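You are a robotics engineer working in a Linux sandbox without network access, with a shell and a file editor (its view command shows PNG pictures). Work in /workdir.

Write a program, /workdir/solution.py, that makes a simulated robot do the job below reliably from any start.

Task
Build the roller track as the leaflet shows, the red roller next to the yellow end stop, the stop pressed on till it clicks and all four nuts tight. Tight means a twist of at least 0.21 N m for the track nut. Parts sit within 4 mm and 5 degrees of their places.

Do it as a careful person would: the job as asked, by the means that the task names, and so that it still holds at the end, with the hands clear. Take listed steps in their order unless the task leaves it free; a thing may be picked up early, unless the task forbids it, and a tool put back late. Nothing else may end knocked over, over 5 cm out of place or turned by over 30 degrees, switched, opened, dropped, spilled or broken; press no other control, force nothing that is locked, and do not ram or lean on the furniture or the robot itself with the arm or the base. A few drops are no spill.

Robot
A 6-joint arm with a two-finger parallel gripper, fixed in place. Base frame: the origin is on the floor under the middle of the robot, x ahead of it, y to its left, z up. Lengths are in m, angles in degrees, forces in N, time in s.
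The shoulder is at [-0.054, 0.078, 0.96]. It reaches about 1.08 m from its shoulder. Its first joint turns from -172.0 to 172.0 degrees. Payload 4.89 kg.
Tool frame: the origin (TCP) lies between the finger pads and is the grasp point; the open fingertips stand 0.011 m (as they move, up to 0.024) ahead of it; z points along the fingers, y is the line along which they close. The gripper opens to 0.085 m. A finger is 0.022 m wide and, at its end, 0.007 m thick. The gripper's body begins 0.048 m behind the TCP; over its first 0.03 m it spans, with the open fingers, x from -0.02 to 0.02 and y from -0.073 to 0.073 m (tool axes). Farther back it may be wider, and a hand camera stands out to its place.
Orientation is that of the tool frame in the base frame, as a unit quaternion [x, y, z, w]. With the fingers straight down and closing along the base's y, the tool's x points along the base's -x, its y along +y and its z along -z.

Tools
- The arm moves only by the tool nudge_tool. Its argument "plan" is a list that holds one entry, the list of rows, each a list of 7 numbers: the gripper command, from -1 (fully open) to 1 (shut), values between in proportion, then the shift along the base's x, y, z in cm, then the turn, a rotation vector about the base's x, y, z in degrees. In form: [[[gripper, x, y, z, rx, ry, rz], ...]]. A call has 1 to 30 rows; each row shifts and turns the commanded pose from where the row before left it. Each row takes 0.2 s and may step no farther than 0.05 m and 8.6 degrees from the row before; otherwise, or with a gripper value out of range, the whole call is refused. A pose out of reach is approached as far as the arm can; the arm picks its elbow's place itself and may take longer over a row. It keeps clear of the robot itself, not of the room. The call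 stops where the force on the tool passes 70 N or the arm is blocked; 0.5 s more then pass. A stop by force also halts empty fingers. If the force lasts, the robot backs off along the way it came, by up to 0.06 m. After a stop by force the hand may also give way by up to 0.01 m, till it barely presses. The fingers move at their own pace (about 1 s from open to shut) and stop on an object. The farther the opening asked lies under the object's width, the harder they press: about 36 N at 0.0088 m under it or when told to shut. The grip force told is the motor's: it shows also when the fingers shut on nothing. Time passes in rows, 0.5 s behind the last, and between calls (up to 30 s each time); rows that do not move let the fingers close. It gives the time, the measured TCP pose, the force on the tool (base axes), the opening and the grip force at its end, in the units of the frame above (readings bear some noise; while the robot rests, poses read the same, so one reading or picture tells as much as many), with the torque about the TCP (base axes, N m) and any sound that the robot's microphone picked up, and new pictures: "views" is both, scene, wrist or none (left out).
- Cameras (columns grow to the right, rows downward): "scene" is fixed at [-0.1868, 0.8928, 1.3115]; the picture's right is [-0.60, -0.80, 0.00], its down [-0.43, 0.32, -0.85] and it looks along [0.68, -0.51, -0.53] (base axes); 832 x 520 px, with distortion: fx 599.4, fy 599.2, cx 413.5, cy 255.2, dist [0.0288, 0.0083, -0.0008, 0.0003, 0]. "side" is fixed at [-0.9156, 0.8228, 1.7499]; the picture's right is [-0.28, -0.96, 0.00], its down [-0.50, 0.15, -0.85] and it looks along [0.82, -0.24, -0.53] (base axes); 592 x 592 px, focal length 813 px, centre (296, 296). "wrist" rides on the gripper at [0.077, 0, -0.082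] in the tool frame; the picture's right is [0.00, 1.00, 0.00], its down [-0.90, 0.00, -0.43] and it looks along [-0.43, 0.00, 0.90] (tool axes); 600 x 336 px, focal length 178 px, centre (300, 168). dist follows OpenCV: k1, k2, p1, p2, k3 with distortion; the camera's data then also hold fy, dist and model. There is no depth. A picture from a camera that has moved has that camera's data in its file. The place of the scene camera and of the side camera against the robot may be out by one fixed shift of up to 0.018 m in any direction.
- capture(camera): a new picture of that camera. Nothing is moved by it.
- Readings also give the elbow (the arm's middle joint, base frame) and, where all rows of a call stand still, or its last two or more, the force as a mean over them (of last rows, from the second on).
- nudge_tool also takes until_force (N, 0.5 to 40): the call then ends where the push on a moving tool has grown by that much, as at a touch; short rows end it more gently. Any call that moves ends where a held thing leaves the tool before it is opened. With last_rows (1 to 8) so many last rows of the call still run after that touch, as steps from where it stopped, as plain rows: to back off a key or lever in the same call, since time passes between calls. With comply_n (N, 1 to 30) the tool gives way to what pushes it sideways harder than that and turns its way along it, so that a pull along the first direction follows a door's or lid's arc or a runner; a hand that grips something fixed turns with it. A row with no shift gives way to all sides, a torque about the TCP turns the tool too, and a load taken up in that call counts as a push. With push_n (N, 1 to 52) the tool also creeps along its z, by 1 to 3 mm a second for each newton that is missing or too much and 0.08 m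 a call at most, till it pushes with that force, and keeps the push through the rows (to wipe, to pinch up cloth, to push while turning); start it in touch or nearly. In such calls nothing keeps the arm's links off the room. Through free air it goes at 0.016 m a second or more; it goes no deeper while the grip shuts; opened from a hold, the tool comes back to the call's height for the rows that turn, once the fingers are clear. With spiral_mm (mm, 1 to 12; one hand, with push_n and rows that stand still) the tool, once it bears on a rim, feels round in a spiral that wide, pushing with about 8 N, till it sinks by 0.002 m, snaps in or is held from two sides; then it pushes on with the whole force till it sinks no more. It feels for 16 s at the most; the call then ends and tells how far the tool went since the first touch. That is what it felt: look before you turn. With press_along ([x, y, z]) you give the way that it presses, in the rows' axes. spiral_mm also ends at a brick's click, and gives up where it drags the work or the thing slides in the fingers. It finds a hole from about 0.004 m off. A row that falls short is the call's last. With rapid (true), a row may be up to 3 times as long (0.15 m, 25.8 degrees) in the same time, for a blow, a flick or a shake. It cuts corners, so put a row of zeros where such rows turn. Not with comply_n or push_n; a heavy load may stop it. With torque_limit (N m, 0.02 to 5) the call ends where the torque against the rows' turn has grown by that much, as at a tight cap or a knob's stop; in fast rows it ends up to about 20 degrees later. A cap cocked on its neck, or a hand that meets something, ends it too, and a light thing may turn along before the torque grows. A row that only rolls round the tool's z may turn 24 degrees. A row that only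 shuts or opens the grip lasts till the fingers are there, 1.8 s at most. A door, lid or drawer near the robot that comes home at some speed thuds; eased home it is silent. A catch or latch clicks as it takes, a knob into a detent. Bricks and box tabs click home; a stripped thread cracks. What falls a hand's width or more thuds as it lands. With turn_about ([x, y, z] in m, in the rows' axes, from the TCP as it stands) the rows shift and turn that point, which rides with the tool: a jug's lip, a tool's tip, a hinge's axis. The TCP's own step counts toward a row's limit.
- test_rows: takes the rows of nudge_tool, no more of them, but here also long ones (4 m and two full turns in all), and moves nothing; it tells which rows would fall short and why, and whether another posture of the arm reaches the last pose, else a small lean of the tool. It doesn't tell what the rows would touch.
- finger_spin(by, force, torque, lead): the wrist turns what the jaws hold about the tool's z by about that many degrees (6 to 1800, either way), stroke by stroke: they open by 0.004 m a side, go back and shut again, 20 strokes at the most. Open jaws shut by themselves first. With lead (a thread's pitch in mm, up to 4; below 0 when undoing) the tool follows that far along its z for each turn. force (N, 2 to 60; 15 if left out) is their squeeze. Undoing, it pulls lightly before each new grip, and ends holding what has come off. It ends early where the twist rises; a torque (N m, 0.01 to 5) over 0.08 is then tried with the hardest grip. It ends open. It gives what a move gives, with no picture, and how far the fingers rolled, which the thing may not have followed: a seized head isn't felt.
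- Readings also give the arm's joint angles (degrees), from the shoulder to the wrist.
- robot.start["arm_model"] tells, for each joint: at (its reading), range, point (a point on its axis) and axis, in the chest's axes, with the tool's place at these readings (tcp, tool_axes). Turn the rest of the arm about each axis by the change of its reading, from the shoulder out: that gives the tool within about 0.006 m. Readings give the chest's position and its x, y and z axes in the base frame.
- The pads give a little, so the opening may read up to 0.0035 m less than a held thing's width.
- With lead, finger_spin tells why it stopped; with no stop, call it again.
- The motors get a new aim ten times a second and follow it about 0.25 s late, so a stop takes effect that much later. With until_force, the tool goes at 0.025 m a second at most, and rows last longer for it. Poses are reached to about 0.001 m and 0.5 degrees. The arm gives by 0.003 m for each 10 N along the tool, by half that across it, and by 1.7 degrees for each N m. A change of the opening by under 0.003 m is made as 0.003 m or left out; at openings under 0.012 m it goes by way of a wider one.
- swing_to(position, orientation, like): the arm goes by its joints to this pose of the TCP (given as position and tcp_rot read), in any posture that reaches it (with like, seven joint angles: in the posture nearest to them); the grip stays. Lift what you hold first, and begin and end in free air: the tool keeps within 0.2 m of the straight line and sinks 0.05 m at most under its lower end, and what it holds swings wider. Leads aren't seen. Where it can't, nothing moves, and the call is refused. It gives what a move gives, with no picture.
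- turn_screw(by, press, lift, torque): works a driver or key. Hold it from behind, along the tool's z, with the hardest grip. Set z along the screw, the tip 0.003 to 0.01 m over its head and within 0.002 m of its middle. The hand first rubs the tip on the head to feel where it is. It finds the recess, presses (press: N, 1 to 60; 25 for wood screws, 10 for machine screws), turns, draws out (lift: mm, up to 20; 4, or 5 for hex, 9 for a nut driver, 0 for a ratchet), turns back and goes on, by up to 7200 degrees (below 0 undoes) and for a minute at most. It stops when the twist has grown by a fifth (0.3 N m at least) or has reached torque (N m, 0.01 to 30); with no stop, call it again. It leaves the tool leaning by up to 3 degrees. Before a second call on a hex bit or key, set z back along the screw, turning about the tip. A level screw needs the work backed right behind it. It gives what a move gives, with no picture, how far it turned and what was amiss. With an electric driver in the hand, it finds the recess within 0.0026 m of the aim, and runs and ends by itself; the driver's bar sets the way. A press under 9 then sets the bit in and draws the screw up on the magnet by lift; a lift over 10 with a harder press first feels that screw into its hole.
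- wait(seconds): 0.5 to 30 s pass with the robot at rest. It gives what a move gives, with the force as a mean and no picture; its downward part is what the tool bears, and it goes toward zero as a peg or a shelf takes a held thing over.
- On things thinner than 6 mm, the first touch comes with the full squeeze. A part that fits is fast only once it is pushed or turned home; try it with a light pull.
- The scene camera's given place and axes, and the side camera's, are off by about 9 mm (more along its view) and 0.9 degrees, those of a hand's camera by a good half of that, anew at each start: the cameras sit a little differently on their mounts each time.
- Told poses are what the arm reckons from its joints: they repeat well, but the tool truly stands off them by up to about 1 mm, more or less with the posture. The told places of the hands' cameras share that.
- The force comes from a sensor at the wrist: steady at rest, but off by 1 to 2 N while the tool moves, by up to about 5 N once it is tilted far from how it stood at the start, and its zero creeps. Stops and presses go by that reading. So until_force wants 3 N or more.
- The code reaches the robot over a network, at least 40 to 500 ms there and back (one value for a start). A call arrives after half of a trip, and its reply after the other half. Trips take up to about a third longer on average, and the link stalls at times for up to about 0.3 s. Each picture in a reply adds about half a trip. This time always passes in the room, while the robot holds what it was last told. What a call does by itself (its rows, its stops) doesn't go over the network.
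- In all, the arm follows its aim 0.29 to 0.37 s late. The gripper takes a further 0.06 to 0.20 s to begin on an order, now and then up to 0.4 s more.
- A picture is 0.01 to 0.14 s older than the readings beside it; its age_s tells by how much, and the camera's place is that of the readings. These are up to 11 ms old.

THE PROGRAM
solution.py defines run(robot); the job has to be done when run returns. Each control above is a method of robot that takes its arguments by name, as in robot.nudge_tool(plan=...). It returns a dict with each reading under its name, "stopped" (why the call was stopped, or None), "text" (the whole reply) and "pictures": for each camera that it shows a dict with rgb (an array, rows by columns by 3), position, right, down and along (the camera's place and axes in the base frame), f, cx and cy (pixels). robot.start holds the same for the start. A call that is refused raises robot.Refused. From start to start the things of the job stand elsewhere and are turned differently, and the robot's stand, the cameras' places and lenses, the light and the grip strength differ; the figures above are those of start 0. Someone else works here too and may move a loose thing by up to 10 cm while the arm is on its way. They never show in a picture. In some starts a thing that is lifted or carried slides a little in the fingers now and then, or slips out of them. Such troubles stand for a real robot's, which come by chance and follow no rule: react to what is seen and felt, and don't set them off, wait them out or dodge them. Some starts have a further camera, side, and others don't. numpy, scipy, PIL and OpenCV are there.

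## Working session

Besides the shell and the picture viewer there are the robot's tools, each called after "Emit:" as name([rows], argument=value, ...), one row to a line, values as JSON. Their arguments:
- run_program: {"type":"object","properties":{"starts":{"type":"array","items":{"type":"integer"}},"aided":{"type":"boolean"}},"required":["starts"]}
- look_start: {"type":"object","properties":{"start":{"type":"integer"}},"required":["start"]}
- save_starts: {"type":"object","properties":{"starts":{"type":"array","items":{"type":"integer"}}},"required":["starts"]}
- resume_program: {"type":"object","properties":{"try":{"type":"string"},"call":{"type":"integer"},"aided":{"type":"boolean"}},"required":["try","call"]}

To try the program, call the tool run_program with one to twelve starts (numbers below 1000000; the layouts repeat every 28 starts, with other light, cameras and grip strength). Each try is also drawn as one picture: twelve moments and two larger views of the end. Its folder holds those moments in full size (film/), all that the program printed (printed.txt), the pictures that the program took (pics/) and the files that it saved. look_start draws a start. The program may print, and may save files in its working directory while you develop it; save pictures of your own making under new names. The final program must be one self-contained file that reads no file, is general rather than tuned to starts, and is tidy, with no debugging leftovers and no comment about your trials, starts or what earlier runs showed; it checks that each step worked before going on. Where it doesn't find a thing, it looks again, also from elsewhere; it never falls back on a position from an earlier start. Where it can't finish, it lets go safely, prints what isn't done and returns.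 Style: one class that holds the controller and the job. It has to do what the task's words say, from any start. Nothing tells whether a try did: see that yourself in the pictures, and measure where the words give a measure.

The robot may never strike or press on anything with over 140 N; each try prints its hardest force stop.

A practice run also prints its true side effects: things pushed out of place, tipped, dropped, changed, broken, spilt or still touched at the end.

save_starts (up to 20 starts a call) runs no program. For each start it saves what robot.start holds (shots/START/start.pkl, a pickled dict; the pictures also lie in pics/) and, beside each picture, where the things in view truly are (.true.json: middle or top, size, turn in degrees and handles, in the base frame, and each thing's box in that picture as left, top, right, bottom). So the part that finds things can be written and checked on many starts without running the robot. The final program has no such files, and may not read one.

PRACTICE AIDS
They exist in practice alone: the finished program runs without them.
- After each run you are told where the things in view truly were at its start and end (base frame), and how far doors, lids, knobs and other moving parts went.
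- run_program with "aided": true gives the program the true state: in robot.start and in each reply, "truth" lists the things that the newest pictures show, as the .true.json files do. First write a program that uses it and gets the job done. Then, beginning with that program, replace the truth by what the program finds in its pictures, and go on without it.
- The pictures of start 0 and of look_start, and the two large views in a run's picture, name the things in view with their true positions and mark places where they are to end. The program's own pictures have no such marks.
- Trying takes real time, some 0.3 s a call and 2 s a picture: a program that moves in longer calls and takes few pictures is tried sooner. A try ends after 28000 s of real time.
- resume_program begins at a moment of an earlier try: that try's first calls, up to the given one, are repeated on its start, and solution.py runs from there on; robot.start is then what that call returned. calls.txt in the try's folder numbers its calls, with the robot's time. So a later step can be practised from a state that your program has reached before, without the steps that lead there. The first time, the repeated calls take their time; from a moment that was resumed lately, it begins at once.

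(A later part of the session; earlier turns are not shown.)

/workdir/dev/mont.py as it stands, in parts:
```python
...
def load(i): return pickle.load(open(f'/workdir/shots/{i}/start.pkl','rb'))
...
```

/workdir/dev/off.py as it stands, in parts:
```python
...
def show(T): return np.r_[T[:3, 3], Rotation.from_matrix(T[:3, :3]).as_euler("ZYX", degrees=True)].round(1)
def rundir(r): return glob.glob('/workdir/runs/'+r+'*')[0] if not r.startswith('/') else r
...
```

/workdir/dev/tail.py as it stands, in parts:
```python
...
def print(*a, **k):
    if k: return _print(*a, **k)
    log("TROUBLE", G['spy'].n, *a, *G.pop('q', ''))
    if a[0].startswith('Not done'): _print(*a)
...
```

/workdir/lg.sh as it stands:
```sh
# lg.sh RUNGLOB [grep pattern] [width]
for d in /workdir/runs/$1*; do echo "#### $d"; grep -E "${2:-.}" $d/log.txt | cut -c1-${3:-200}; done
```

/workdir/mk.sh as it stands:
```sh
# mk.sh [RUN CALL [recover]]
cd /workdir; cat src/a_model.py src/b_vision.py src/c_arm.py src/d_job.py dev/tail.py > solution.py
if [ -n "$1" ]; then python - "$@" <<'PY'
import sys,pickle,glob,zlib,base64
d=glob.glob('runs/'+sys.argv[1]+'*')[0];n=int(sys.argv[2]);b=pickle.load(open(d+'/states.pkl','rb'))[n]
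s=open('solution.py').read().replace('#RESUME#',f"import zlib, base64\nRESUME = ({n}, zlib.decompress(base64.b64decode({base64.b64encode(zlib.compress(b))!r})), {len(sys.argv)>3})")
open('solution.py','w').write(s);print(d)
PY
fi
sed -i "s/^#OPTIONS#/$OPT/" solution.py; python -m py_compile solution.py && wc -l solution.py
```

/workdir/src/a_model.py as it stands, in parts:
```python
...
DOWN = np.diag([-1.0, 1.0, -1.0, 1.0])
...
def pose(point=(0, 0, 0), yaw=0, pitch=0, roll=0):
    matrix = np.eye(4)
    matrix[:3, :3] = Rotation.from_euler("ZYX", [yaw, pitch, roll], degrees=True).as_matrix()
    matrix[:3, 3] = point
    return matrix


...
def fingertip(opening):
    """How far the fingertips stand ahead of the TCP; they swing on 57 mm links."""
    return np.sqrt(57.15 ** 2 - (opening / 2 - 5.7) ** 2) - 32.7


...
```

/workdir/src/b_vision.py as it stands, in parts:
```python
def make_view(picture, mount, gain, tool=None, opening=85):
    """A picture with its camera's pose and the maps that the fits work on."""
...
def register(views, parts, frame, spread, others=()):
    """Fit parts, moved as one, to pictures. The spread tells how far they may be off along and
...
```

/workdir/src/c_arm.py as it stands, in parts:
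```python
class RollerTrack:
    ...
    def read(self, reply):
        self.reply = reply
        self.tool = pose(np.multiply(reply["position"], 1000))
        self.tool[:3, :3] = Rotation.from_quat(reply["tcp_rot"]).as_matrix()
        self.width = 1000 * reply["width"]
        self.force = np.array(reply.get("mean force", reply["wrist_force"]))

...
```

```bash
cd /workdir/runs/026_start201 && ls pics | tail -n 120 | grep png | tr '\n' ' '; cat printed.txt | head -5; python - <<'EOF'
import glob,json,numpy as np,cv2
fs=sorted(glob.glob('pics/*wrist.json')); L=[]
for f in fs:
    m=json.load(open(f)); p=np.array(m['position'])
    if np.linalg.norm(p-[.594,.607,.748])<.2: L.append(f); print(f,p.round(3),np.round(m['along'],2))
ims=[cv2.imread(f[:-5]+'.png') for f in L[-4:]]
cv2.imwrite('/workdir/v/a.png',np.vstack([np.hstack(ims[:2]),np.hstack(ims[2:])]))
EOF
```

```text
625_wrist.png 626_wrist.png 627_wrist.png 628_wrist.png 629_wrist.png 632_wrist.png 636_wrist.png 637_wrist.png 638_wrist.png 639_wrist.png 640_wrist.png 642_wrist.png 645_wrist.png 649_wrist.png 650_wrist.png 651_wrist.png 652_wrist.png 653_wrist.png 656_wrist.png 659_wrist.png 662_wrist.png 665_wrist.png 669_wrist.png 670_wrist.png 671_wrist.png 672_wrist.png 673_wrist.png 675_wrist.png 678_wrist.png 682_wrist.png 683_wrist.png 684_wrist.png 685_wrist.png 686_wrist.png 688_wrist.png 689_wrist.png 690_wrist.png 691_wrist.png 692_wrist.png 694_wrist.png 698_wrist.png 699_wrist.png 700_wrist.png 701_wrist.png 702_wrist.png 704_wrist.png 707_wrist.png 711_wrist.png 712_wrist.png 713_wrist.png 715_wrist.png 716_wrist.png 718_wrist.png 721_wrist.png 725_wrist.png 726_wrist.png 727_wrist.png 728_wrist.png 729_wrist.png 731_wrist.png Fitting a rail: it slipped out of the fingers.
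Fitting a nut: something is in the way to the nut.
Fitting a nut: something is in the way to the nut.
Fitting a nut: something is in the way to the nut.
Fitting a nut: something is in the way to the nut.
pics/052_wrist.json [0.616 0.459 0.871] [ 0.31 -0.3  -0.9 ]
pics/054_wrist.json [0.616 0.46  0.871] [ 0.31 -0.3  -0.9 ]
pics/069_wrist.json [0.597 0.481 0.876] [ 0.59 -0.57 -0.57]
pics/075_wrist.json [0.597 0.482 0.861] [ 0.58 -0.58 -0.57]
pics/079_wrist.json [0.597 0.482 0.855] [ 0.58 -0.58 -0.57]
pics/098_wrist.json [0.543 0.588 0.907] [ 0.43  0.04 -0.9 ]
pics/138_wrist.json [0.617 0.46  0.867] [ 0.3  -0.3  -0.91]
pics/181_wrist.json [0.71  0.558 0.894] [ 0.31 -0.3  -0.9 ]
pics/183_wrist.json [0.71  0.558 0.866] [ 0.31 -0.3  -0.9 ]
pics/189_wrist.json [0.585 0.639 0.926] [ 0.07  0.43 -0.9 ]
pics/208_wrist.json [0.54  0.642 0.925] [ 0.08  0.43 -0.9 ]
pics/210_wrist.json [0.542 0.642 0.925] [ 0.07  0.43 -0.9 ]
pics/305_wrist.json [0.572 0.459 0.871] [ 0.3   0.31 -0.9 ]
pics/322_wrist.json [0.685 0.583 0.908] [ 0.27 -0.27 -0.92]
pics/328_wrist.json [0.683 0.582 0.894] [ 0.28 -0.26 -0.92]
pics/332_wrist.json [0.683 0.583 0.888] [ 0.28 -0.27 -0.92]
pics/334_wrist.json [0.683 0.582 0.888] [ 0.28 -0.27 -0.92]
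pics/387_wrist.json [0.528 0.567 0.907] [ 0.36  0.23 -0.9 ]
pics/449_wrist.json [0.535 0.558 0.906] [ 0.32  0.28 -0.9 ]
pics/508_wrist.json [0.538 0.553 0.906] [ 0.3   0.31 -0.9 ]
pics/570_wrist.json [0.529 0.562 0.906] [ 0.35  0.26 -0.9 ]
pics/571_wrist.json [0.534 0.559 0.907] [ 0.33  0.28 -0.9 ]
pics/587_wrist.json [0.562 0.538 0.906] [ 0.17  0.39 -0.9 ]
pics/602_wrist.json [0.528 0.567 0.907] [ 0.36  0.23 -0.9 ]
pics/613_wrist.json [0.559 0.538 0.906] [ 0.18  0.39 -0.9 ]
pics/616_wrist.json [0.538 0.554 0.907] [ 0.3  0.3 -0.9]
pics/632_wrist.json [0.564 0.536 0.907] [ 0.15  0.4  -0.9 ]
pics/642_wrist.json [0.524 0.57  0.906] [ 0.38  0.21 -0.9 ]
pics/645_wrist.json [0.566 0.537 0.907] [ 0.15  0.4  -0.9 ]
pics/656_wrist.json [0.523 0.57  0.907] [ 0.38  0.21 -0.9 ]
pics/659_wrist.json [0.517 0.596 0.907] [ 0.42  0.07 -0.9 ]
pics/662_wrist.json [0.566 0.537 0.907] [ 0.15  0.4  -0.9 ]
pics/665_wrist.json [0.517 0.596 0.908] [ 0.42  0.07 -0.9 ]
pics/675_wrist.json [0.524 0.57  0.907] [ 0.38  0.21 -0.9 ]
pics/678_wrist.json [0.517 0.596 0.907] [ 0.43  0.07 -0.9 ]
pics/694_wrist.json [0.543 0.548 0.907] [ 0.27  0.33 -0.9 ]
pics/704_wrist.json [0.542 0.548 0.907] [ 0.27  0.33 -0.9 ]
pics/707_wrist.json [0.556 0.541 0.907] [ 0.21  0.37 -0.9 ]
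pics/718_wrist.json [0.541 0.547 0.907] [ 0.28  0.33 -0.9 ]
pics/721_wrist.json [0.568 0.534 0.906] [ 0.14  0.41 -0.9 ]
pics/731_wrist.json [0.544 0.547 0.907] [ 0.26  0.34 -0.9 ]
```

View /workdir/v/a.png

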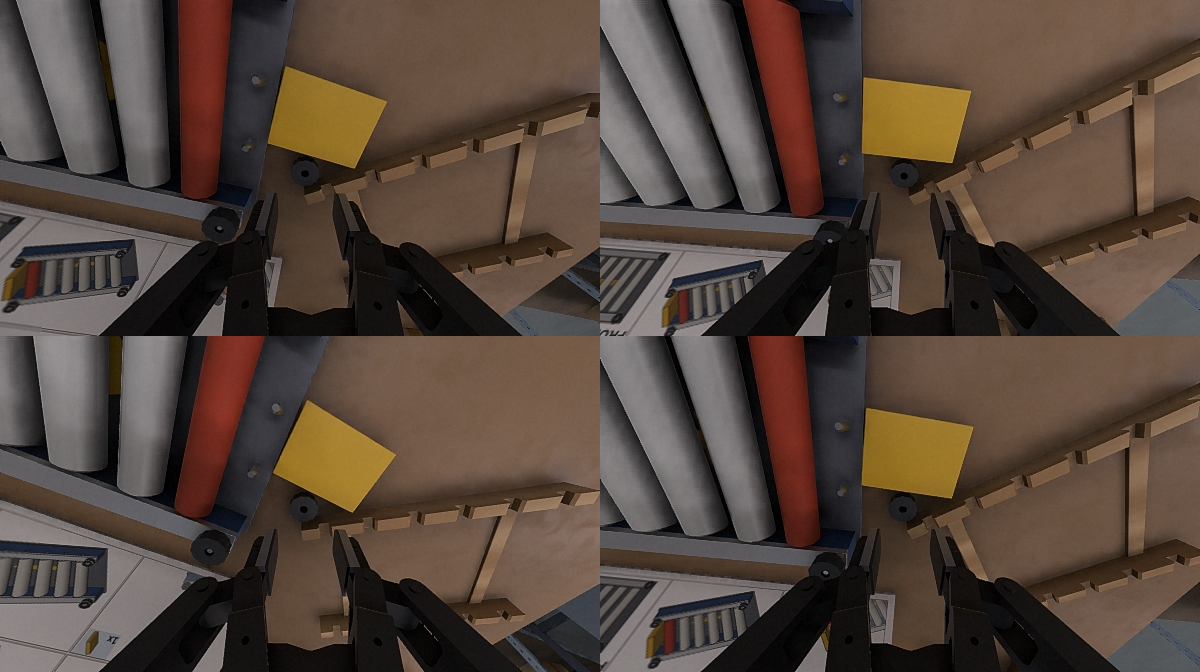

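```bash
cd /workdir/runs/026_start201 && ls pics | grep png | head -50 | tr '\n' ' '; sed -n '14,62p' calls.txt | tr '\n' ';' | sed 's/ s nudge_tool//g'; python - <<'EOF'
import glob,json,numpy as np,cv2
fs=[f for f in sorted(glob.glob('pics/*wrist.json')) if 36<int(f[5:8])<82]
ims=[]
for f in fs:
    m=json.load(open(f)); print(f,np.round(m['position'],3),np.round(m['along'],2))
    im=cv2.resize(cv2.imread(f[:-5]+'.png'),None,fx=.7,fy=.7,interpolation=cv2.INTER_AREA); cv2.putText(im,f[5:8],(5,20),0,.7,(0,255,0),2); ims.append(im)
ims=ims[:12]
while len(ims)%3: ims.append(ims[0]*0)
cv2.imwrite('/workdir/v/a.png',np.vstack([np.hstack(ims[i:i+3]) for i in range(0,len(ims),3)]))
EOF
```

```text
000_scene.png 000_side.png 000_wrist.png 002_wrist.png 004_wrist.png 005_wrist.png 006_wrist.png 008_wrist.png 009_wrist.png 011_wrist.png 012_wrist.png 014_wrist.png 015_wrist.png 017_wrist.png 018_wrist.png 020_wrist.png 023_wrist.png 024_wrist.png 035_wrist.png 036_wrist.png 044_wrist.png 049_wrist.png 052_wrist.png 054_wrist.png 057_wrist.png 063_wrist.png 067_wrist.png 069_wrist.png 075_wrist.png 079_wrist.png 083_wrist.png 084_wrist.png 085_wrist.png 087_wrist.png 088_wrist.png 089_wrist.png 091_wrist.png 092_wrist.png 093_wrist.png 095_wrist.png 098_wrist.png 112_wrist.png 113_wrist.png 123_wrist.png 124_wrist.png 131_wrist.png 135_wrist.png 138_wrist.png 141_wrist.png 143_wrist.png 14 43.3;15 72.5;16 74.1;17 75.8;18 76.9;19 78.8;20 80.4;21 81.3;22 82.5;23 83.4;24 87.0;25 87.9;26 89.4;27 91.2;28 92.8;29 94.2;30 95.3;31 98.9;32 100.0;33 101.6;34 103.2;35 106.7;36 107.8;37 109.4;38 112.5;39 114.0;40 115.6;41 117.2;42 121.0;43 122.5;44 124.1;45 125.4;46 129.0;47 130.1;48 131.7;49 135.5;50 136.6;51 138.2;52 142.0;53 144.2;54 145.8;55 147.0;56 150.5;57 151.7;58 153.2;59 157.1;60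 158.2;61 159.7;62 163.0;pics/044_wrist.json [0.616 0.46  0.907] [ 0.31 -0.3  -0.9 ]
pics/049_wrist.json [0.617 0.46  0.893] [ 0.31 -0.3  -0.9 ]
pics/052_wrist.json [0.616 0.459 0.871] [ 0.31 -0.3  -0.9 ]
pics/054_wrist.json [0.616 0.46  0.871] [ 0.31 -0.3  -0.9 ]
pics/057_wrist.json [0.616 0.46  0.919] [ 0.32 -0.31 -0.9 ]
pics/063_wrist.json [0.618 0.46  0.908] [ 0.3  -0.3  -0.91]
pics/067_wrist.json [0.618 0.46  0.902] [ 0.3  -0.3  -0.91]
pics/069_wrist.json [0.597 0.481 0.876] [ 0.59 -0.57 -0.57]
pics/075_wrist.json [0.597 0.482 0.861] [ 0.58 -0.58 -0.57]
pics/079_wrist.json [0.597 0.482 0.855] [ 0.58 -0.58 -0.57]
```

View /workdir/v/a.png

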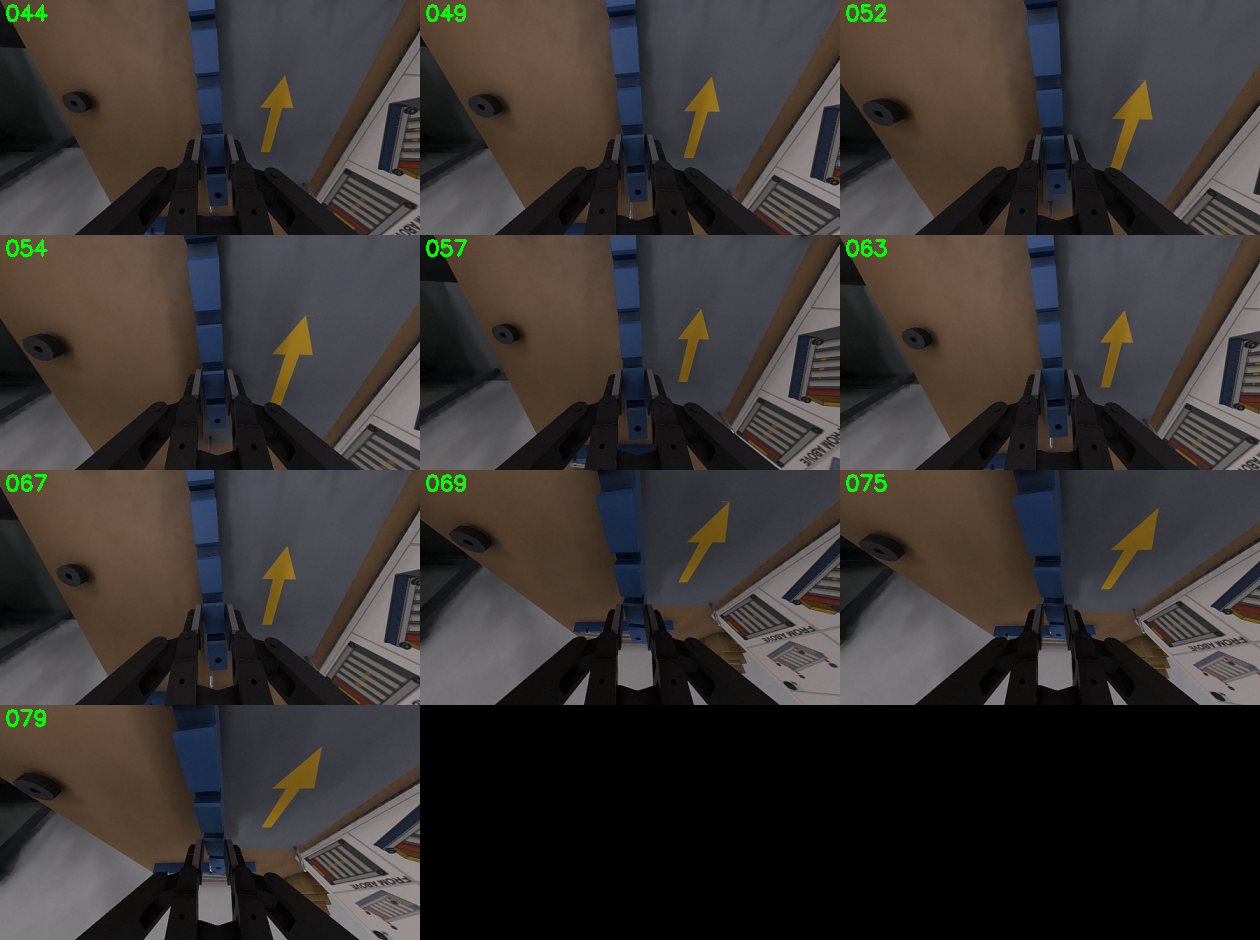

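```bash
cd /workdir/runs/026_start201 && ls film; python - <<'EOF'
import glob,json,numpy as np,cv2
fs=[f for f in sorted(glob.glob('pics/*wrist.json')) if 19<int(f[5:8])<45]
ims=[]
for f in fs:
    m=json.load(open(f)); print(f,np.round(m['position'],3),np.round(m['along'],2))
    im=cv2.imread(f[:-5]+'.png'); cv2.putText(im,f[5:8],(5,20),0,.7,(0,255,0),2); ims.append(im)
while len(ims)%2: ims.append(ims[0]*0)
cv2.imwrite('/workdir/v/a.png',np.vstack([np.hstack(ims[i:i+2]) for i in range(0,len(ims),2)]))
EOF
```

```text
00_0s.png
01_41s.png
02_121s.png
03_173s.png
04_285s.png
05_400s.png
06_613s.png
07_847s.png
08_1045s.png
09_1226s.png
10_1515s.png
11_1748s.png
pics/020_wrist.json [0.856 0.097 1.139] [ 0.44  0.29 -0.85]
pics/023_wrist.json [0.811 0.23  0.922] [ 0.26  0.35 -0.9 ]
pics/024_wrist.json [0.81  0.229 0.922] [ 0.26  0.35 -0.9 ]
pics/035_wrist.json [0.614 0.458 0.946] [ 0.3 -0.3 -0.9]
pics/036_wrist.json [0.616 0.459 0.921] [ 0.31 -0.3  -0.9 ]
pics/044_wrist.json [0.616 0.46  0.907] [ 0.31 -0.3  -0.9 ]
```

View /workdir/v/a.png

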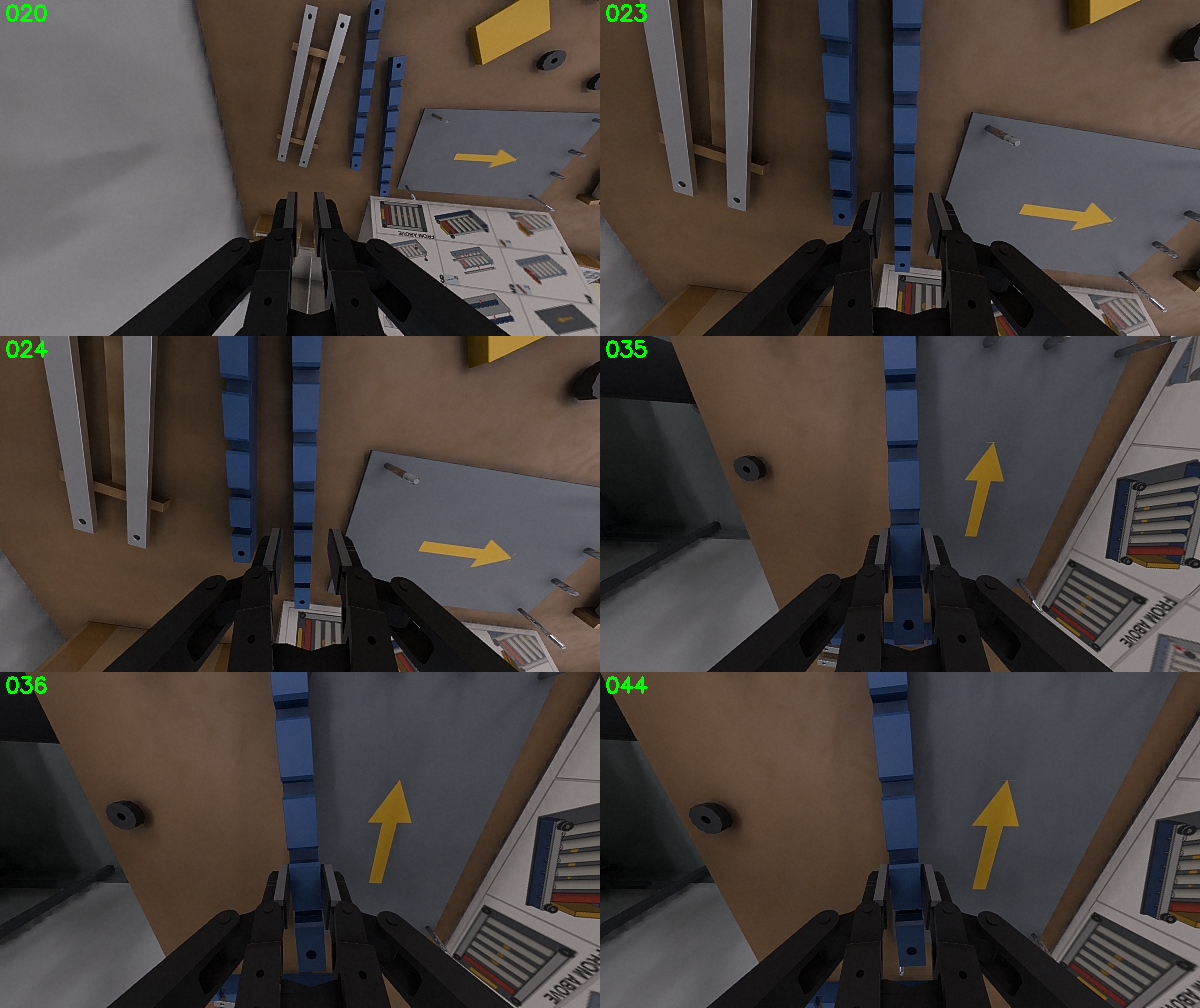

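```bash
cd /workdir && cp solution.py cand1.py && OPT="ONLY = [0]" sh mk.sh
```

```text
1890 solution.py
```

Emit:
run_program(starts=[201], aided=true)

```text
start 201: the program ran to its end; ended at 112 s after 41 calls; force stops 0; side effects: none; picture: runs/027_start201/film.png
truly, at the start (base frame, m): track bed middle [0.734, 0.467, 0.769], turned 135.0 degrees; side rail middle [0.856, 0.29, 0.755], turned 54.0 degrees; keeper bar middle [0.922, 0.141, 0.755], turned 32.0 degrees; side rail middle [0.853, 0.195, 0.755], turned 48.0 degrees; keeper bar middle [0.952, 0.094, 0.755], turned 32.0 degrees; track roller middle [0.491, 0.672, 0.76], turned -29.0 degrees; track roller middle [0.528, 0.651, 0.76], turned -29.0 degrees; track roller middle [0.566, 0.63, 0.76], turned -29.0 degrees; track roller middle [0.378, 0.735, 0.76], turned -29.0 degrees; track roller middle [0.416, 0.714, 0.76], turned -29.0 degrees; brake roller middle [0.453, 0.693, 0.76], turned -29.0 degrees; track nut middle [0.49, 0.422, 0.748], turned 127.0 degrees; track nut middle [0.556, 0.429, 0.748], turned 134.0 degrees; track nut middle [0.528, 0.293, 0.748], turned -19.0 degrees; track nut middle [0.601, 0.344, 0.748], turned -118.0 degrees; end stop middle [0.631, 0.254, 0.749], turned -101.0 degrees
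truly, at the end (base frame, m): track bed middle [0.734, 0.467, 0.769], turned 135.0 degrees; side rail middle [0.673, 0.404, 0.763], turned -45.0 degrees; keeper bar middle [0.922, 0.141, 0.755], turned 32.0 degrees; side rail middle [0.853, 0.195, 0.755], turned 48.0 degrees; keeper bar middle [0.952, 0.094, 0.755], turned 32.0 degrees; track roller middle [0.491, 0.672, 0.76], turned -29.0 degrees; track roller middle [0.528, 0.651, 0.76], turned -29.0 degrees; track roller middle [0.566, 0.63, 0.76], turned -29.0 degrees; track roller middle [0.378, 0.735, 0.76], turned -29.0 degrees; track roller middle [0.416, 0.714, 0.76], turned -29.0 degrees; brake roller middle [0.453, 0.693, 0.76], turned -29.0 degrees; track nut middle [0.49, 0.422, 0.748], turned 127.0 degrees; track nut middle [0.556, 0.429, 0.748], turned 134.0 degrees; track nut middle [0.528, 0.293, 0.748], turned -19.0 degrees; track nut middle [0.601, 0.344, 0.748], turned -118.0 degrees; end stop middle [0.631, 0.254, 0.749], turned -101.0 degrees
```

```bash
cd /workdir && sh lg.sh 027 . 250 | grep -v survey; sed -n '14,34p' runs/027_start201/calls.txt | tr '\n' ';' | sed 's/ s nudge_tool//g'; ls runs/027_start201/pics | grep png | tr '\n' ' '; grep -h " take " runs/02[0-5]*/log.txt | grep -E "rail|bar" | awk '{print $3,$5,$7,$9,$11}' | sed 's/\[//' | awk '{printf "%s %d\n",$1,int(($3+(($3>0)?5:-5))/10)*10}' | sort | uniq -c; grep -h " take " runs/02[0-5]*/log.txt | awk '{print $5}' | sort -n | uniq -c | tr '\n' ' ' | cut -c1-600
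```

```text
#### /workdir/runs/027_start201
mount [-3.3 -0.4 -2.1 -0.6 -0.3 0.1] bed [733.1 467.4 739.5 135.5 0.0 0.0] miss 0.253 7
== 9 attempt rail 27.5
== 9 free_the_hand  27.5
20 take rail 20.0 26.3 32 [0.4 0.0 -21.5 -0.0 -0.1 -0.0] si1.00
27 settle [-0.3 88.0 76.8 -179.8 0.2 -0.0] ch.95 tr.96 ch.96 tr.97
37 lower True [-0.2 88.2 24.5 -180.0 0.1 0.3] [-0.2 -0.3 -2.7] ch.96 ch1.00 ch.96
40 confirm rail 110.5 tr.59 co.74
== 40 free_the_hand  110.5
DONE 2
14 42.3;15 68.5;16 70.0;17 71.1;18 73.0;19 74.6;20 75.5;21 76.7;22 77.6;23 81.0;24 81.9;25 83.4;26 85.1;27 86.5;28 87.6;29 91.2;30 92.3;31 93.8;32 95.3;33 98.8;34 100.0;000_scene.png 000_side.png 000_wrist.png 002_wrist.png 004_wrist.png 005_wrist.png 006_wrist.png 008_wrist.png 009_wrist.png 011_wrist.png 012_wrist.png 014_wrist.png 015_wrist.png 017_wrist.png 018_wrist.png 020_wrist.png 023_wrist.png 034_wrist.png 035_wrist.png 042_wrist.png 047_wrist.png 050_wrist.png 053_wrist.png      53 bar 40
      2 bar 90
     78 rail 0
      1 rail 20
      5 rail 30
      2 rail 50
      2 22.3       2 22.5       2 22.6       2 22.7       5 22.8       1 22.9       3 23.0       4 23.1       1 23.2       1 23.4       1 23.5       2 24.3       2 24.4       5 24.5       3 24.6       7 24.7       7 24.8       2 24.9       3 25.0       2 25.1       2 25.3       3 25.4       1 25.6       1 25.8       1 25.9       4 26.0       2 26.1       1 26.3       1 27.3       3 27.5       6 27.6       6 27.7       4 27.8       8 27.9       7 28.0       9 28.1       6 28.2       3 28.3       5 28.4       6 28.5       4 28.6      11 28.7       6 28.8       2 28.9       8 29.0       5 29.1   
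```

```bash
cd /workdir && python - <<'EOF'
import json,cv2,numpy as np
ims=[]
for d in ('026_start201','027_start201'):
    for n in ('020','023'):
        m=json.load(open(f'runs/{d}/pics/{n}_wrist.json')); print(d,n,np.round(m['position'],4),np.round(m['along'],3)); ims.append(cv2.imread(f'runs/{d}/pics/{n}_wrist.png'))
ims+=[cv2.imread('runs/026_start201/pics/035_wrist.png'),cv2.imread('runs/027_start201/pics/034_wrist.png')]
cv2.imwrite('v/a.png',np.vstack([np.hstack(ims[i:i+2]) for i in range(0,len(ims),2)]))
EOF
```

```text
026_start201 020 [0.8558 0.0969 1.1386] [ 0.438  0.287 -0.852]
026_start201 023 [0.8106 0.2305 0.9225] [ 0.255  0.347 -0.902]
027_start201 020 [0.8545 0.0969 1.1376] [ 0.443  0.287 -0.85 ]
027_start201 023 [0.8094 0.2304 0.9221] [ 0.258  0.347 -0.902]
```

View /workdir/v/a.png

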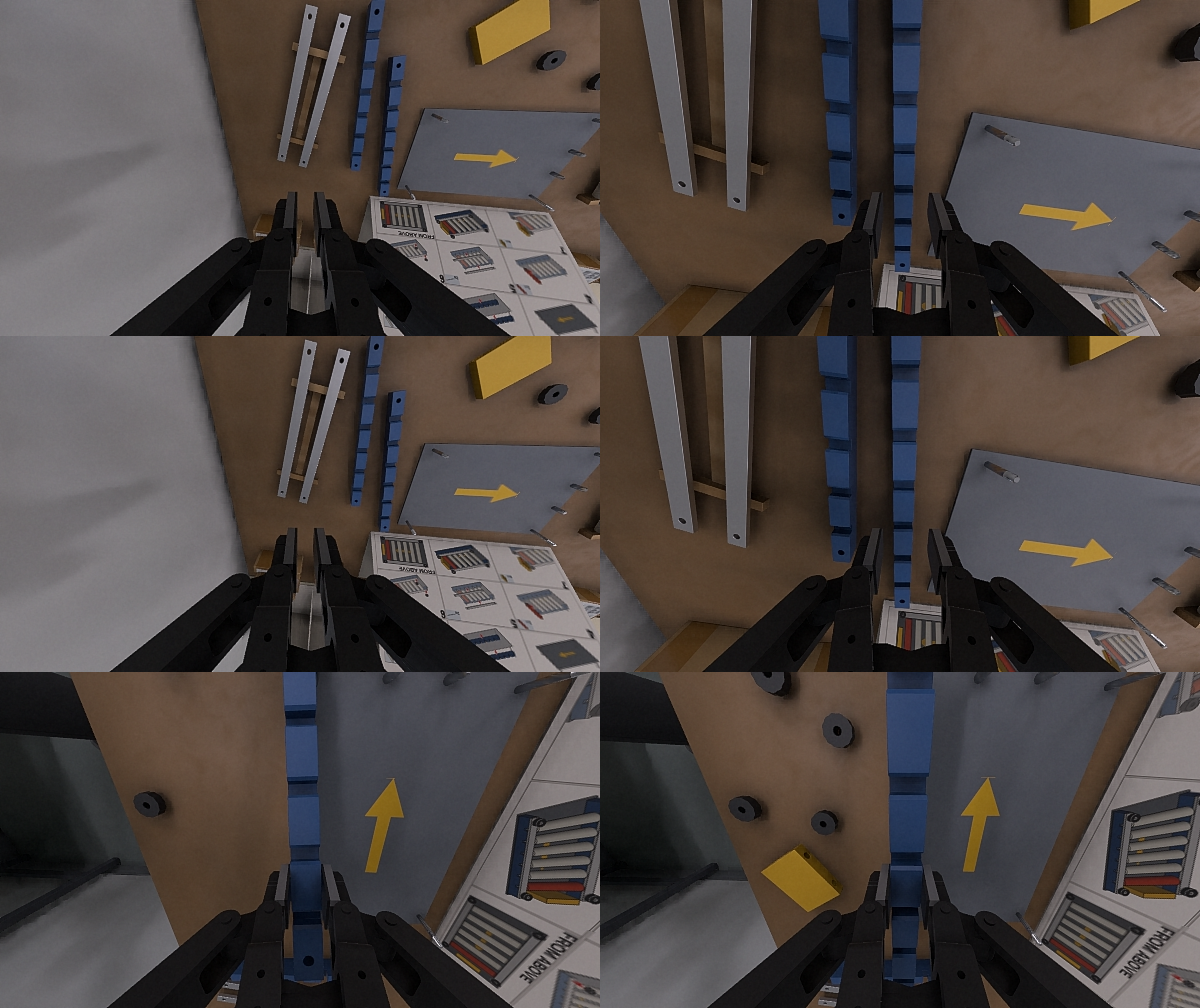

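```bash
cd /workdir && for f in runs/0{17,19,20,21,22,23,24,25}*/log.txt; do awk -v f=$f '/ take /{k=$3} {s=$0; while (match(s,/ch[.0-9]+\[[^]]*\]/)) {printf "%s:%s ", k, substr(s,RSTART,RLENGTH); s=substr(s,RSTART+RLENGTH); n++}} END{if(n) print "<"substr(f,6,12)}' $f; done | cut -c1-330
cat > dev/h.py <<'EOF'
exec(open('/workdir/dev/off.py').read())
F=[f for f in pickle.load(open(rundir('027')+'/fits.pkl','rb')) if f['who']=='check_hold'][0]; i=F['views'][0]
cam=inv(i['tool'])@i['told']; grip=inv(i['tool'])@F['parts'][0][1]
for n in ('035','036','044','049','057','067'):
    f=f'runs/026_start201/pics/{n}_wrist'; p=json.load(open(f+'.json')); p['rgb']=np.array(Image.open(f+'.png').convert('RGB'))
    tool=make_view(p,np.eye(4),1).told@inv(cam); v=make_view(p,i['mount'],i['gain'],tool,20); frame=tool@DOWN@pose(-fingertip(20)*Z); o=n
    for slide,turn in ((.6,.3),(12,12),(30,35),(20,50)):
        fit=register([v],[('rail',tool@grip)],frame,(slide,.4,slide,.05,turn,.2)); o+=f' | {fit.quality:.2f} {show(inv(frame)@fit.motion@frame)[[0,2,4]]}'
    print(o)
EOF
python dev/h.py
```

```text
rail:ch.69[-1.1 -0.  1.5 -0.  1.1] rail:ch.62[-0.7 0.  1.2 -0.  0.9] rail:ch.76[-0.6 -0.2 1.4 0.  0.8] rail:ch.63[-1.2 -0.2 1.1 0.  0.6] rail:ch.72[-1.4 -0.2 1.3 -0.  0.6] rail:ch.66[-0.7 -0.1 1.3 -0.  0.7] rail:ch.76[-1.2 -0.  1.4 -0.  0.8] roller:ch.61[ 1.6 -0.3 2. -0. -0. ] roller:ch.53[ 1.6 -0.2 1.4 -0. -0.2] roller:ch.85[ 1
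rail:ch.82[ 1. -0.4 0.1 -0.1 -0.3] roller:ch.80[ 0.3 -0.3 1.2 -0.1 0.1] roller:ch.81[-0.3 -0.1 1.1 -0.2 0.3] red:ch.81[ 0.2 -0.1 1.6 -0.1 -0.1] bar:ch.74[-0.1 -0.2 -1.3 0.1 -0.1] bar:ch.67[-1. -0.  0.4 -0.2 -0.7] bar:ch.87[-0. -0.3 -1.5 -0.1 -0.2] bar:ch.71[ 0.1 -0.2 0.8 -0.2 1. ] bar:ch.76[-0.9 -0.2 0.7 -0.3 1. ] <017_start101
roller:ch.72[0.1 0. 1.7 0. 0.1] roller:ch.61[ 1. -0.  0.1 0.  0.3] roller:ch.79[ 0.2 -0.  1.6 -0.1 0.2] roller:ch.75[ 0. -0.2 1.8 -0.1 -0.2] roller:ch.77[ 0.1 -0.1 2.1 -0.1 -0.1] roller:ch.88[ 0.5 -0.  1.8 -0. -0.3] red:ch.86[ 0.2 -0.3 2. -0.1 -0.1] red:ch.87[-1. -0.3 0.2 -0.  0.2] <017_start102
roller:ch.89[ 0.5 -0.3 2. -0. -0.4] roller:ch.87[-0.1 -0.1 1.7 -0.1 -0.6] roller:ch.88[ 0.8 0.  1.8 -0.1 -0.4] roller:ch.89[ 0. -0.3 1.7 -0.1 -0.1] roller:ch.90[ 0.4 -0.4 1.8 -0. -0.5] roller:ch.89[ 0.4 -0.1 2.1 -0.1 -0.5] roller:ch.87[ 0.3 -0.3 2.2 -0.1 -0.3] roller:ch.90[ 0.7 -0.1 2. -0. -0.3] roller:ch.86[ 0.6 -0.2 2. -0. -0.
rail:ch.65[-1.1 0.2 1.1 -0.  0.6] rail:ch.61[-0.6 0.1 1.  0.  0.3] nut:ch.55[ 2.3 0.1 -1.8 0.  0.6] rail:ch.71[-1.2 0.2 1.1 0.  0.6] rail:ch.71[-0.8 0.1 1.4 0.  0.9] roller:ch.88[ 0.5 0.2 1.2 0.1 -0. ] roller:ch.88[-0.1 0.  1.8 0. -0.2] roller:ch.86[0.5 0.3 1.4 0.1 0.1] roller:ch.81[-0.1 0.3 1.2 0.1 -0.1] roller:ch.87[ 0.5 0.3 1
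rail:ch.79[-0.9 -0.3 1.1 0.  0.6] stop:ch.78[ 0.4 -0.4 -5.4 0. -0.5] roller:ch.79[ 0. -0.2 1.6 0.  0.5] roller:ch.81[ 0.1 -0.3 1.4 -0.  0.6] roller:ch.85[-0.4 -0.2 1.1 -0.  0.8] roller:ch.79[-0.2 0.1 1. -0.1 0.7] roller:ch.81[ 0.1 -0.1 1.5 -0.  0.4] roller:ch.81[ 0.7 -0.2 1.3 0.  0.4] roller:ch.80[ 1. -0.2 0.8 0.  0.7] roller:ch
rail:ch.71[-1.  0.1 1.2 -0.  0.4] roller:ch.59[-1.7 0.4 0.6 -0.1 -0.4] roller:ch.85[ 1.4 0.3 -0.2 -0.1 0.6] roller:ch.73[ 1.1 0.3 1.1 -0.1 0.3] roller:ch.41[-0.8 0.3 1.3 0. -0.2] red:ch.82[ 0.5 0.2 1.1 -0. -0. ] red:ch.78[-1.4 0.1 0.7 -0.1 -0. ] bar:ch.71[ 0.  0.1 -0. -0.2 -1.2] bar:ch.73[-1.2 -0. -0.8 -0.1 -0.8] <017_start106
roller:ch.78[ 0.1 0.3 1.9 -0.1 0.8] roller:ch.65[0.4 0.4 2. 0. 0.1] roller:ch.87[ 0.1 0.3 1.3 -0.  0.3] roller:ch.68[ 1.3 0.1 -1.1 0.1 -0.9] roller:ch.42[ 5.  0.2 1.6 -0.  2.2] roller:ch.60[-2.  0. -0.7 0. -1.1] roller:ch.50[ 7.1 0.2 -1.9 -0.  2.4] red:ch.66[-0.6 0.2 1.2 0. -0.8] red:ch.59[-0.2 0.3 1.8 0. -0.7] red:ch.57[-0.4 0.
stop:ch.45[2.0 -0.0 -8.8 0.0 8.2] <019_start0/l
stop:ch1.00[0.2 0.4 -5.9 0.0 0.0] <019_start11/
stop:ch.70[-2.8 0.1 -2.7 -0.0 -8.3] stop:ch.89[0.1 0.2 -2.8 -0.0 -0.3] <019_start13/
roller:ch.57[2.8 0.1 0.4 -0.1 0.5] roller:ch.75[2.6 -0.1 0.0 -0.0 0.6] roller:ch.77[3.0 -0.1 0.0 0.0 0.6] bar:ch.64[0.1 -0.5 -1.8 -0.1 3.6] <020_start108
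red:ch.90[0.3 -0.2 1.5 -0.1 0.1] bar:ch.78[1.3 -0.1 -1.6 -0.2 -1.6] <020_start109
rail:ch.98[-0.6 0.0 -2.6 0.1 0.1] roller:ch.81[3.0 0.5 0.3 -0.0 0.1] roller:ch.84[3.7 0.3 0.2 0.1 0.5] roller:ch.81[-1.5 0.2 0.2 0.1 0.0] roller:ch.93[0.6 0.4 2.3 0.0 -0.6] red:ch.66[2.8 0.4 0.2 -0.1 0.3] bar:ch.90[0.5 0.2 -0.5 -0.2 1.6] bar:ch.68[-0.4 -0.2 0.3 0.2 -2.6] <020_start110
bar:ch.69[0.2 0.1 -0.2 0.2 -2.4] <020_start111
rail:ch.68[-0.3 -0.3 -0.4 0.3 4.7] rail:ch.80[-0.7 -0.6 -1.5 0.1 4.7] rail:ch.80[-0.4 -0.1 -1.8 0.2 4.1] rail:ch.78[-0.7 -0.4 -1.6 -0.1 4.4] rail:ch.74[-0.9 0.1 -1.6 -0.1 4.6] rail:ch.30[-1.6 -0.1 -2.3 0.1 5.9] rail:ch.30[-1.6 -0.1 -2.3 0.1 5.9] rail:ch.26[8.6 0.1 -8.9 0.1 4.0] rail:ch.26[8.6 0.1 -8.9 0.1 4.0] roller:ch.71[2.0 -
roller:ch.69[2.2 0.4 0.3 -0.0 0.3] roller:ch.52[2.3 0.1 0.3 0.1 0.4] roller:ch.77[1.7 0.2 -0.0 -0.1 0.3] roller:ch.67[2.9 0.3 0.2 -0.0 0.8] red:ch.73[1.9 0.5 -0.1 -0.0 0.4] <021_start117
rail:ch.79[-0.9 0.1 -4.1 -0.1 0.3] <021_start118
roller:ch.78[2.4 0.0 0.1 -0.1 0.3] <021_start119
roller:ch.80[2.5 -0.1 -0.4 -0.1 0.5] roller:ch.70[1.7 -0.1 -0.5 -0.0 0.7] roller:ch.81[2.3 -0.1 -0.1 -0.1 0.4] roller:ch.62[2.9 0.0 0.1 0.1 0.6] roller:ch.59[2.6 -0.2 -2.9 0.1 0.7] roller:ch.65[2.0 0.1 -0.0 -0.0 0.2] red:ch.57[2.5 -0.0 -0.2 -0.0 0.2] red:ch.87[-1.5 -0.1 0.0 -0.0 -0.2] <022_start121
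roller:ch.65[2.7 -0.2 -0.8 0.1 0.5] roller:ch.63[2.0 0.3 -0.1 0.1 0.2] roller:ch.79[1.8 0.2 -0.3 -0.0 0.3] roller:ch.85[2.6 0.3 -0.3 -0.0 0.5] roller:ch.77[1.9 0.2 -0.4 0.1 0.2] red:ch.79[1.6 0.3 -0.6 -0.1 0.2] bar:ch.73[-1.6 0.4 -0.9 0.1 -0.5] <022_start122
roller:ch.72[0.7 0.2 2.6 -0.0 0.0] bar:ch.69[-0.1 -0.4 0.7 -0.4 2.6] bar:ch.56[1.8 -0.5 -0.1 0.0 -2.2] bar:ch.58[-1.1 -0.5 1.8 0.1 0.1] nut:ch.43[2.0 0.2 -0.4 -0.0 -0.2] nut:ch.49[7.3 -0.1 -5.1 0.0 -7.2] nut:ch.56[6.8 -0.0 -5.0 0.0 -6.9] nut:ch.40[1.5 0.0 -0.3 -0.0 -0.3] <022_start123
roller:ch.76[-1.9 -0.3 -2.3 -0.1 -1.9] roller:ch.67[3.6 -0.4 1.5 -0.1 -2.3] <022_start124
rail:ch.65[0.2 0.2 -3.2 0.1 0.1] roller:ch.70[-2.4 0.0 -1.7 -0.0 -1.7] roller:ch.54[-3.6 0.0 1.0 0.0 -0.1] bar:ch.64[-0.4 0.2 -1.7 0.1 2.3] nut:ch.74[0.9 0.0 -1.8 -0.0 0.9] <022_start125
roller:ch.87[2.6 0.4 -0.7 -0.1 0.1] roller:ch.50[-1.5 0.3 -2.1 0.1 -1.3] roller:ch.42[4.0 0.2 1.6 0.0 1.8] bar:ch.63[-0.4 0.5 1.7 -0.3 3.1] bar:ch.71[-0.2 0.3 0.2 -0.2 4.1] <024_start132
roller:ch.80[1.7 -0.3 0.8 0.0 -0.0] roller:ch.81[2.1 -0.2 0.3 0.1 0.0] roller:ch.73[1.5 -0.4 0.1 0.1 0.4] roller:ch.68[1.5 -0.0 -0.6 0.0 -1.8] roller:ch.57[1.4 -0.2 0.0 0.0 -1.7] <024_start133
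rail:ch1.00[-0.6 -0.1 -1.5 -0.0 0.0] roller:ch.60[3.0 0.1 -0.2 -0.0 0.1] roller:ch.95[2.1 0.2 1.1 -0.1 -0.6] <024_start134
roller:ch.58[-2.4 -0.1 -0.5 0.0 -1.6] roller:ch.58[-2.2 -0.1 -0.6 -0.0 -1.4] roller:ch.46[7.7 -0.3 -1.0 0.0 0.7] red:ch.66[2.0 -0.5 -0.0 -0.1 -1.3] <024_start135
roller:ch.86[2.7 -0.4 -0.7 -0.0 0.6] <024_start136
red:ch.80[2.1 -0.1 -0.3 -0.2 0.1] <024_start137
roller:ch.72[-0.3 0.3 1.8 0.1 0.0] red:ch.64[3.5 0.3 -0.8 0.1 0.2] <024_start138
roller:ch.73[2.6 -0.1 -2.8 -0.0 0.3] roller:ch.80[2.4 0.1 -0.3 -0.1 0.2] roller:ch.75[1.9 0.0 0.1 -0.0 0.6] roller:ch.78[1.6 -0.1 1.9 -0.1 0.1] roller:ch.76[2.3 0.1 -0.1 -0.1 0.5] bar:ch.67[0.5 -0.5 0.4 0.0 3.7] <024_start139
roller:ch.83[2.0 0.2 -0.2 0.0 -0.7] roller:ch.77[2.3 0.3 -0.1 0.0 -0.5] roller:ch.83[2.8 0.2 -0.4 0.0 -0.0] roller:ch.89[1.8 0.2 -0.4 -0.1 -0.3] roller:ch.81[2.2 0.0 0.2 -0.1 -0.0] red:ch.81[2.2 0.3 0.0 -0.0 -0.3] nut:ch.28[0.1 -0.0 -3.1 -0.0 3.8] nut:ch.21[-2.0 0.1 -0.4 0.0 0.6] nut:ch.21[-2.0 0.1 -0.4 0.0 0.6] <025_start140
roller:ch.66[-2.2 -0.3 0.8 0.0 -0.3] roller:ch.68[4.4 -0.1 -7.8 -0.0 -6.4] roller:ch1.00[3.4 -0.4 -0.5 -0.0 -0.3] <025_start141
rail:ch.82[-0.4 -0.3 -1.5 -0.0 0.0] bar:ch.79[0.6 0.1 -0.9 0.2 -2.3] <025_start142
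roller:ch.68[3.2 0.2 0.1 0.1 -0.3] roller:ch.87[-1.5 0.0 0.1 0.0 0.0] roller:ch.90[0.0 0.0 2.9 0.1 -1.3] roller:ch.92[0.1 0.2 1.6 -0.1 -0.3] <025_start143
roller:ch.73[1.9 0.2 0.4 -0.1 0.3] roller:ch.84[1.9 0.6 0.6 -0.0 0.5] roller:ch.83[2.4 0.4 0.1 -0.0 -0.5] roller:ch.80[1.9 0.3 1.6 0.0 -0.5] roller:ch.82[0.8 0.5 2.4 0.0 -0.6] red:ch.59[2.6 0.4 0.8 -0.0 0.6] <025_start144
roller:ch.89[-0.3 0.4 2.2 -0.1 0.2] roller:ch.89[3.8 0.3 -9.7 -0.0 -6.8] bar:ch.66[0.2 0.3 0.3 -0.2 3.5] bar:ch.65[0.1 0.2 0.4 -0.3 2.1] bar:ch.69[-0.7 0.0 1.1 -0.3 2.1] stop:ch.98[0.2 0.4 -5.3 -0.1 -0.3] <025_start145
035 | 0.11 [0.3 0.1 0. ] | 0.16 [  5.8 -11.1  -6. ] | 0.20 [ -0.3 -15.1   6.9] | 0.27 [  5.2   0.2 -21.8]
036 | 0.08 [0.4 0.2 0.1] | 0.15 [  4.4  -1.3 -12.7] | 0.30 [-8.4 -4.4 26. ] | 0.33 [-8.7 -4.8 25.7]
044 | 0.08 [-0.1 -0.   0. ] | 0.18 [ 3.  -0.6 -8.7] | 0.09 [ 30.4 -22.2 -33.3] | 0.23 [-19.7 -16.3  39.2]
049 | 0.07 [ 0.   0.2 -0. ] | 0.17 [ 3.2 -2.3 -5.6] | 0.15 [ 26.5 -22.4 -28. ] | 0.31 [-18.6 -21.1  46.2]
057 | 0.09 [ 0.  -0.1 -0. ] | 0.17 [  4.8  -4.2 -11.7] | 0.28 [ -5.1 -12.6  25.8] | 0.25 [-8.8 -7.2 27. ]
067 | 0.13 [-0.1 -0.2 -0. ] | 0.18 [ 3.7 -5.4 -7.6] | 0.19 [ 29.2 -27.6  28.9] | 0.06 [-19.5 -18.8  38.9]
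```

```bash
cd /workdir && python - <<'EOF'
import pickle,glob,numpy as np,collections
Q=collections.defaultdict(list)
for d in sorted(glob.glob('runs/02[0-5]*')):
    F=[f for f in pickle.load(open(d+'/fits.pkl','rb')) if f['who']=='check_hold']; best={}
    for f in F: best[f['n']]=(f['parts'][0][0],max(f['quality'],best.get(f['n'],(0,0))[1]))
    for n,(k,q) in best.items(): Q[k].append((round(float(q),2),d[5:],n))
for k,v in Q.items():
    v.sort(); print(k,len(v),np.percentile([x[0] for x in v],[1,5,50]),[(q,d[:3]+d[9:],n) for q,d,n in v[:8]])
EOF
```

```text
rail 354 [0.6253 0.67   0.91  ] [(0.26, '021116', 146), (0.3, '021116', 138), (0.58, '020111', 118), (0.62, '022123', 131), (0.63, '022123', 133), (0.63, '022125', 35), (0.65, '022125', 25), (0.65, '022125', 31)]
roller 427 [0.4526 0.553  0.78  ] [(0.42, '024132', 231), (0.43, '024135', 180), (0.44, '022122', 167), (0.44, '022125', 146), (0.45, '024132', 226), (0.46, '024135', 184), (0.49, '020112', 80), (0.5, '024132', 225)]
red roller 83 [0.5356 0.581  0.79  ] [(0.47, '022122', 240), (0.55, '024138', 172), (0.57, '022121', 251), (0.57, '024138', 175), (0.58, '024138', 177), (0.59, '025144', 237), (0.6, '024135', 200), (0.64, '020112', 172)]
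bar 287 [0.58 0.62 0.7 ] [(0.55, '022123', 408), (0.56, '022123', 411), (0.58, '022123', 413), (0.58, '024132', 281), (0.6, '024132', 315), (0.6, '024139', 278), (0.61, '024132', 266), (0.61, '024132', 303)]
nut 126 [0.31   0.4525 0.675 ] [(0.21, '025140', 362), (0.28, '025140', 361), (0.4, '022123', 628), (0.42, '022123', 629), (0.43, '020113', 307), (0.43, '022123', 533), (0.45, '022125', 374), (0.46, '020111', 366)]
stop 44 [0.5543 0.6205 0.85  ] [(0.55, '020110', 558), (0.56, '020110', 560), (0.61, '020110', 553), (0.68, '020110', 552), (0.68, '020113', 558), (0.68, '022125', 502), (0.68, '025145', 689), (0.69, '025144', 648)]
```

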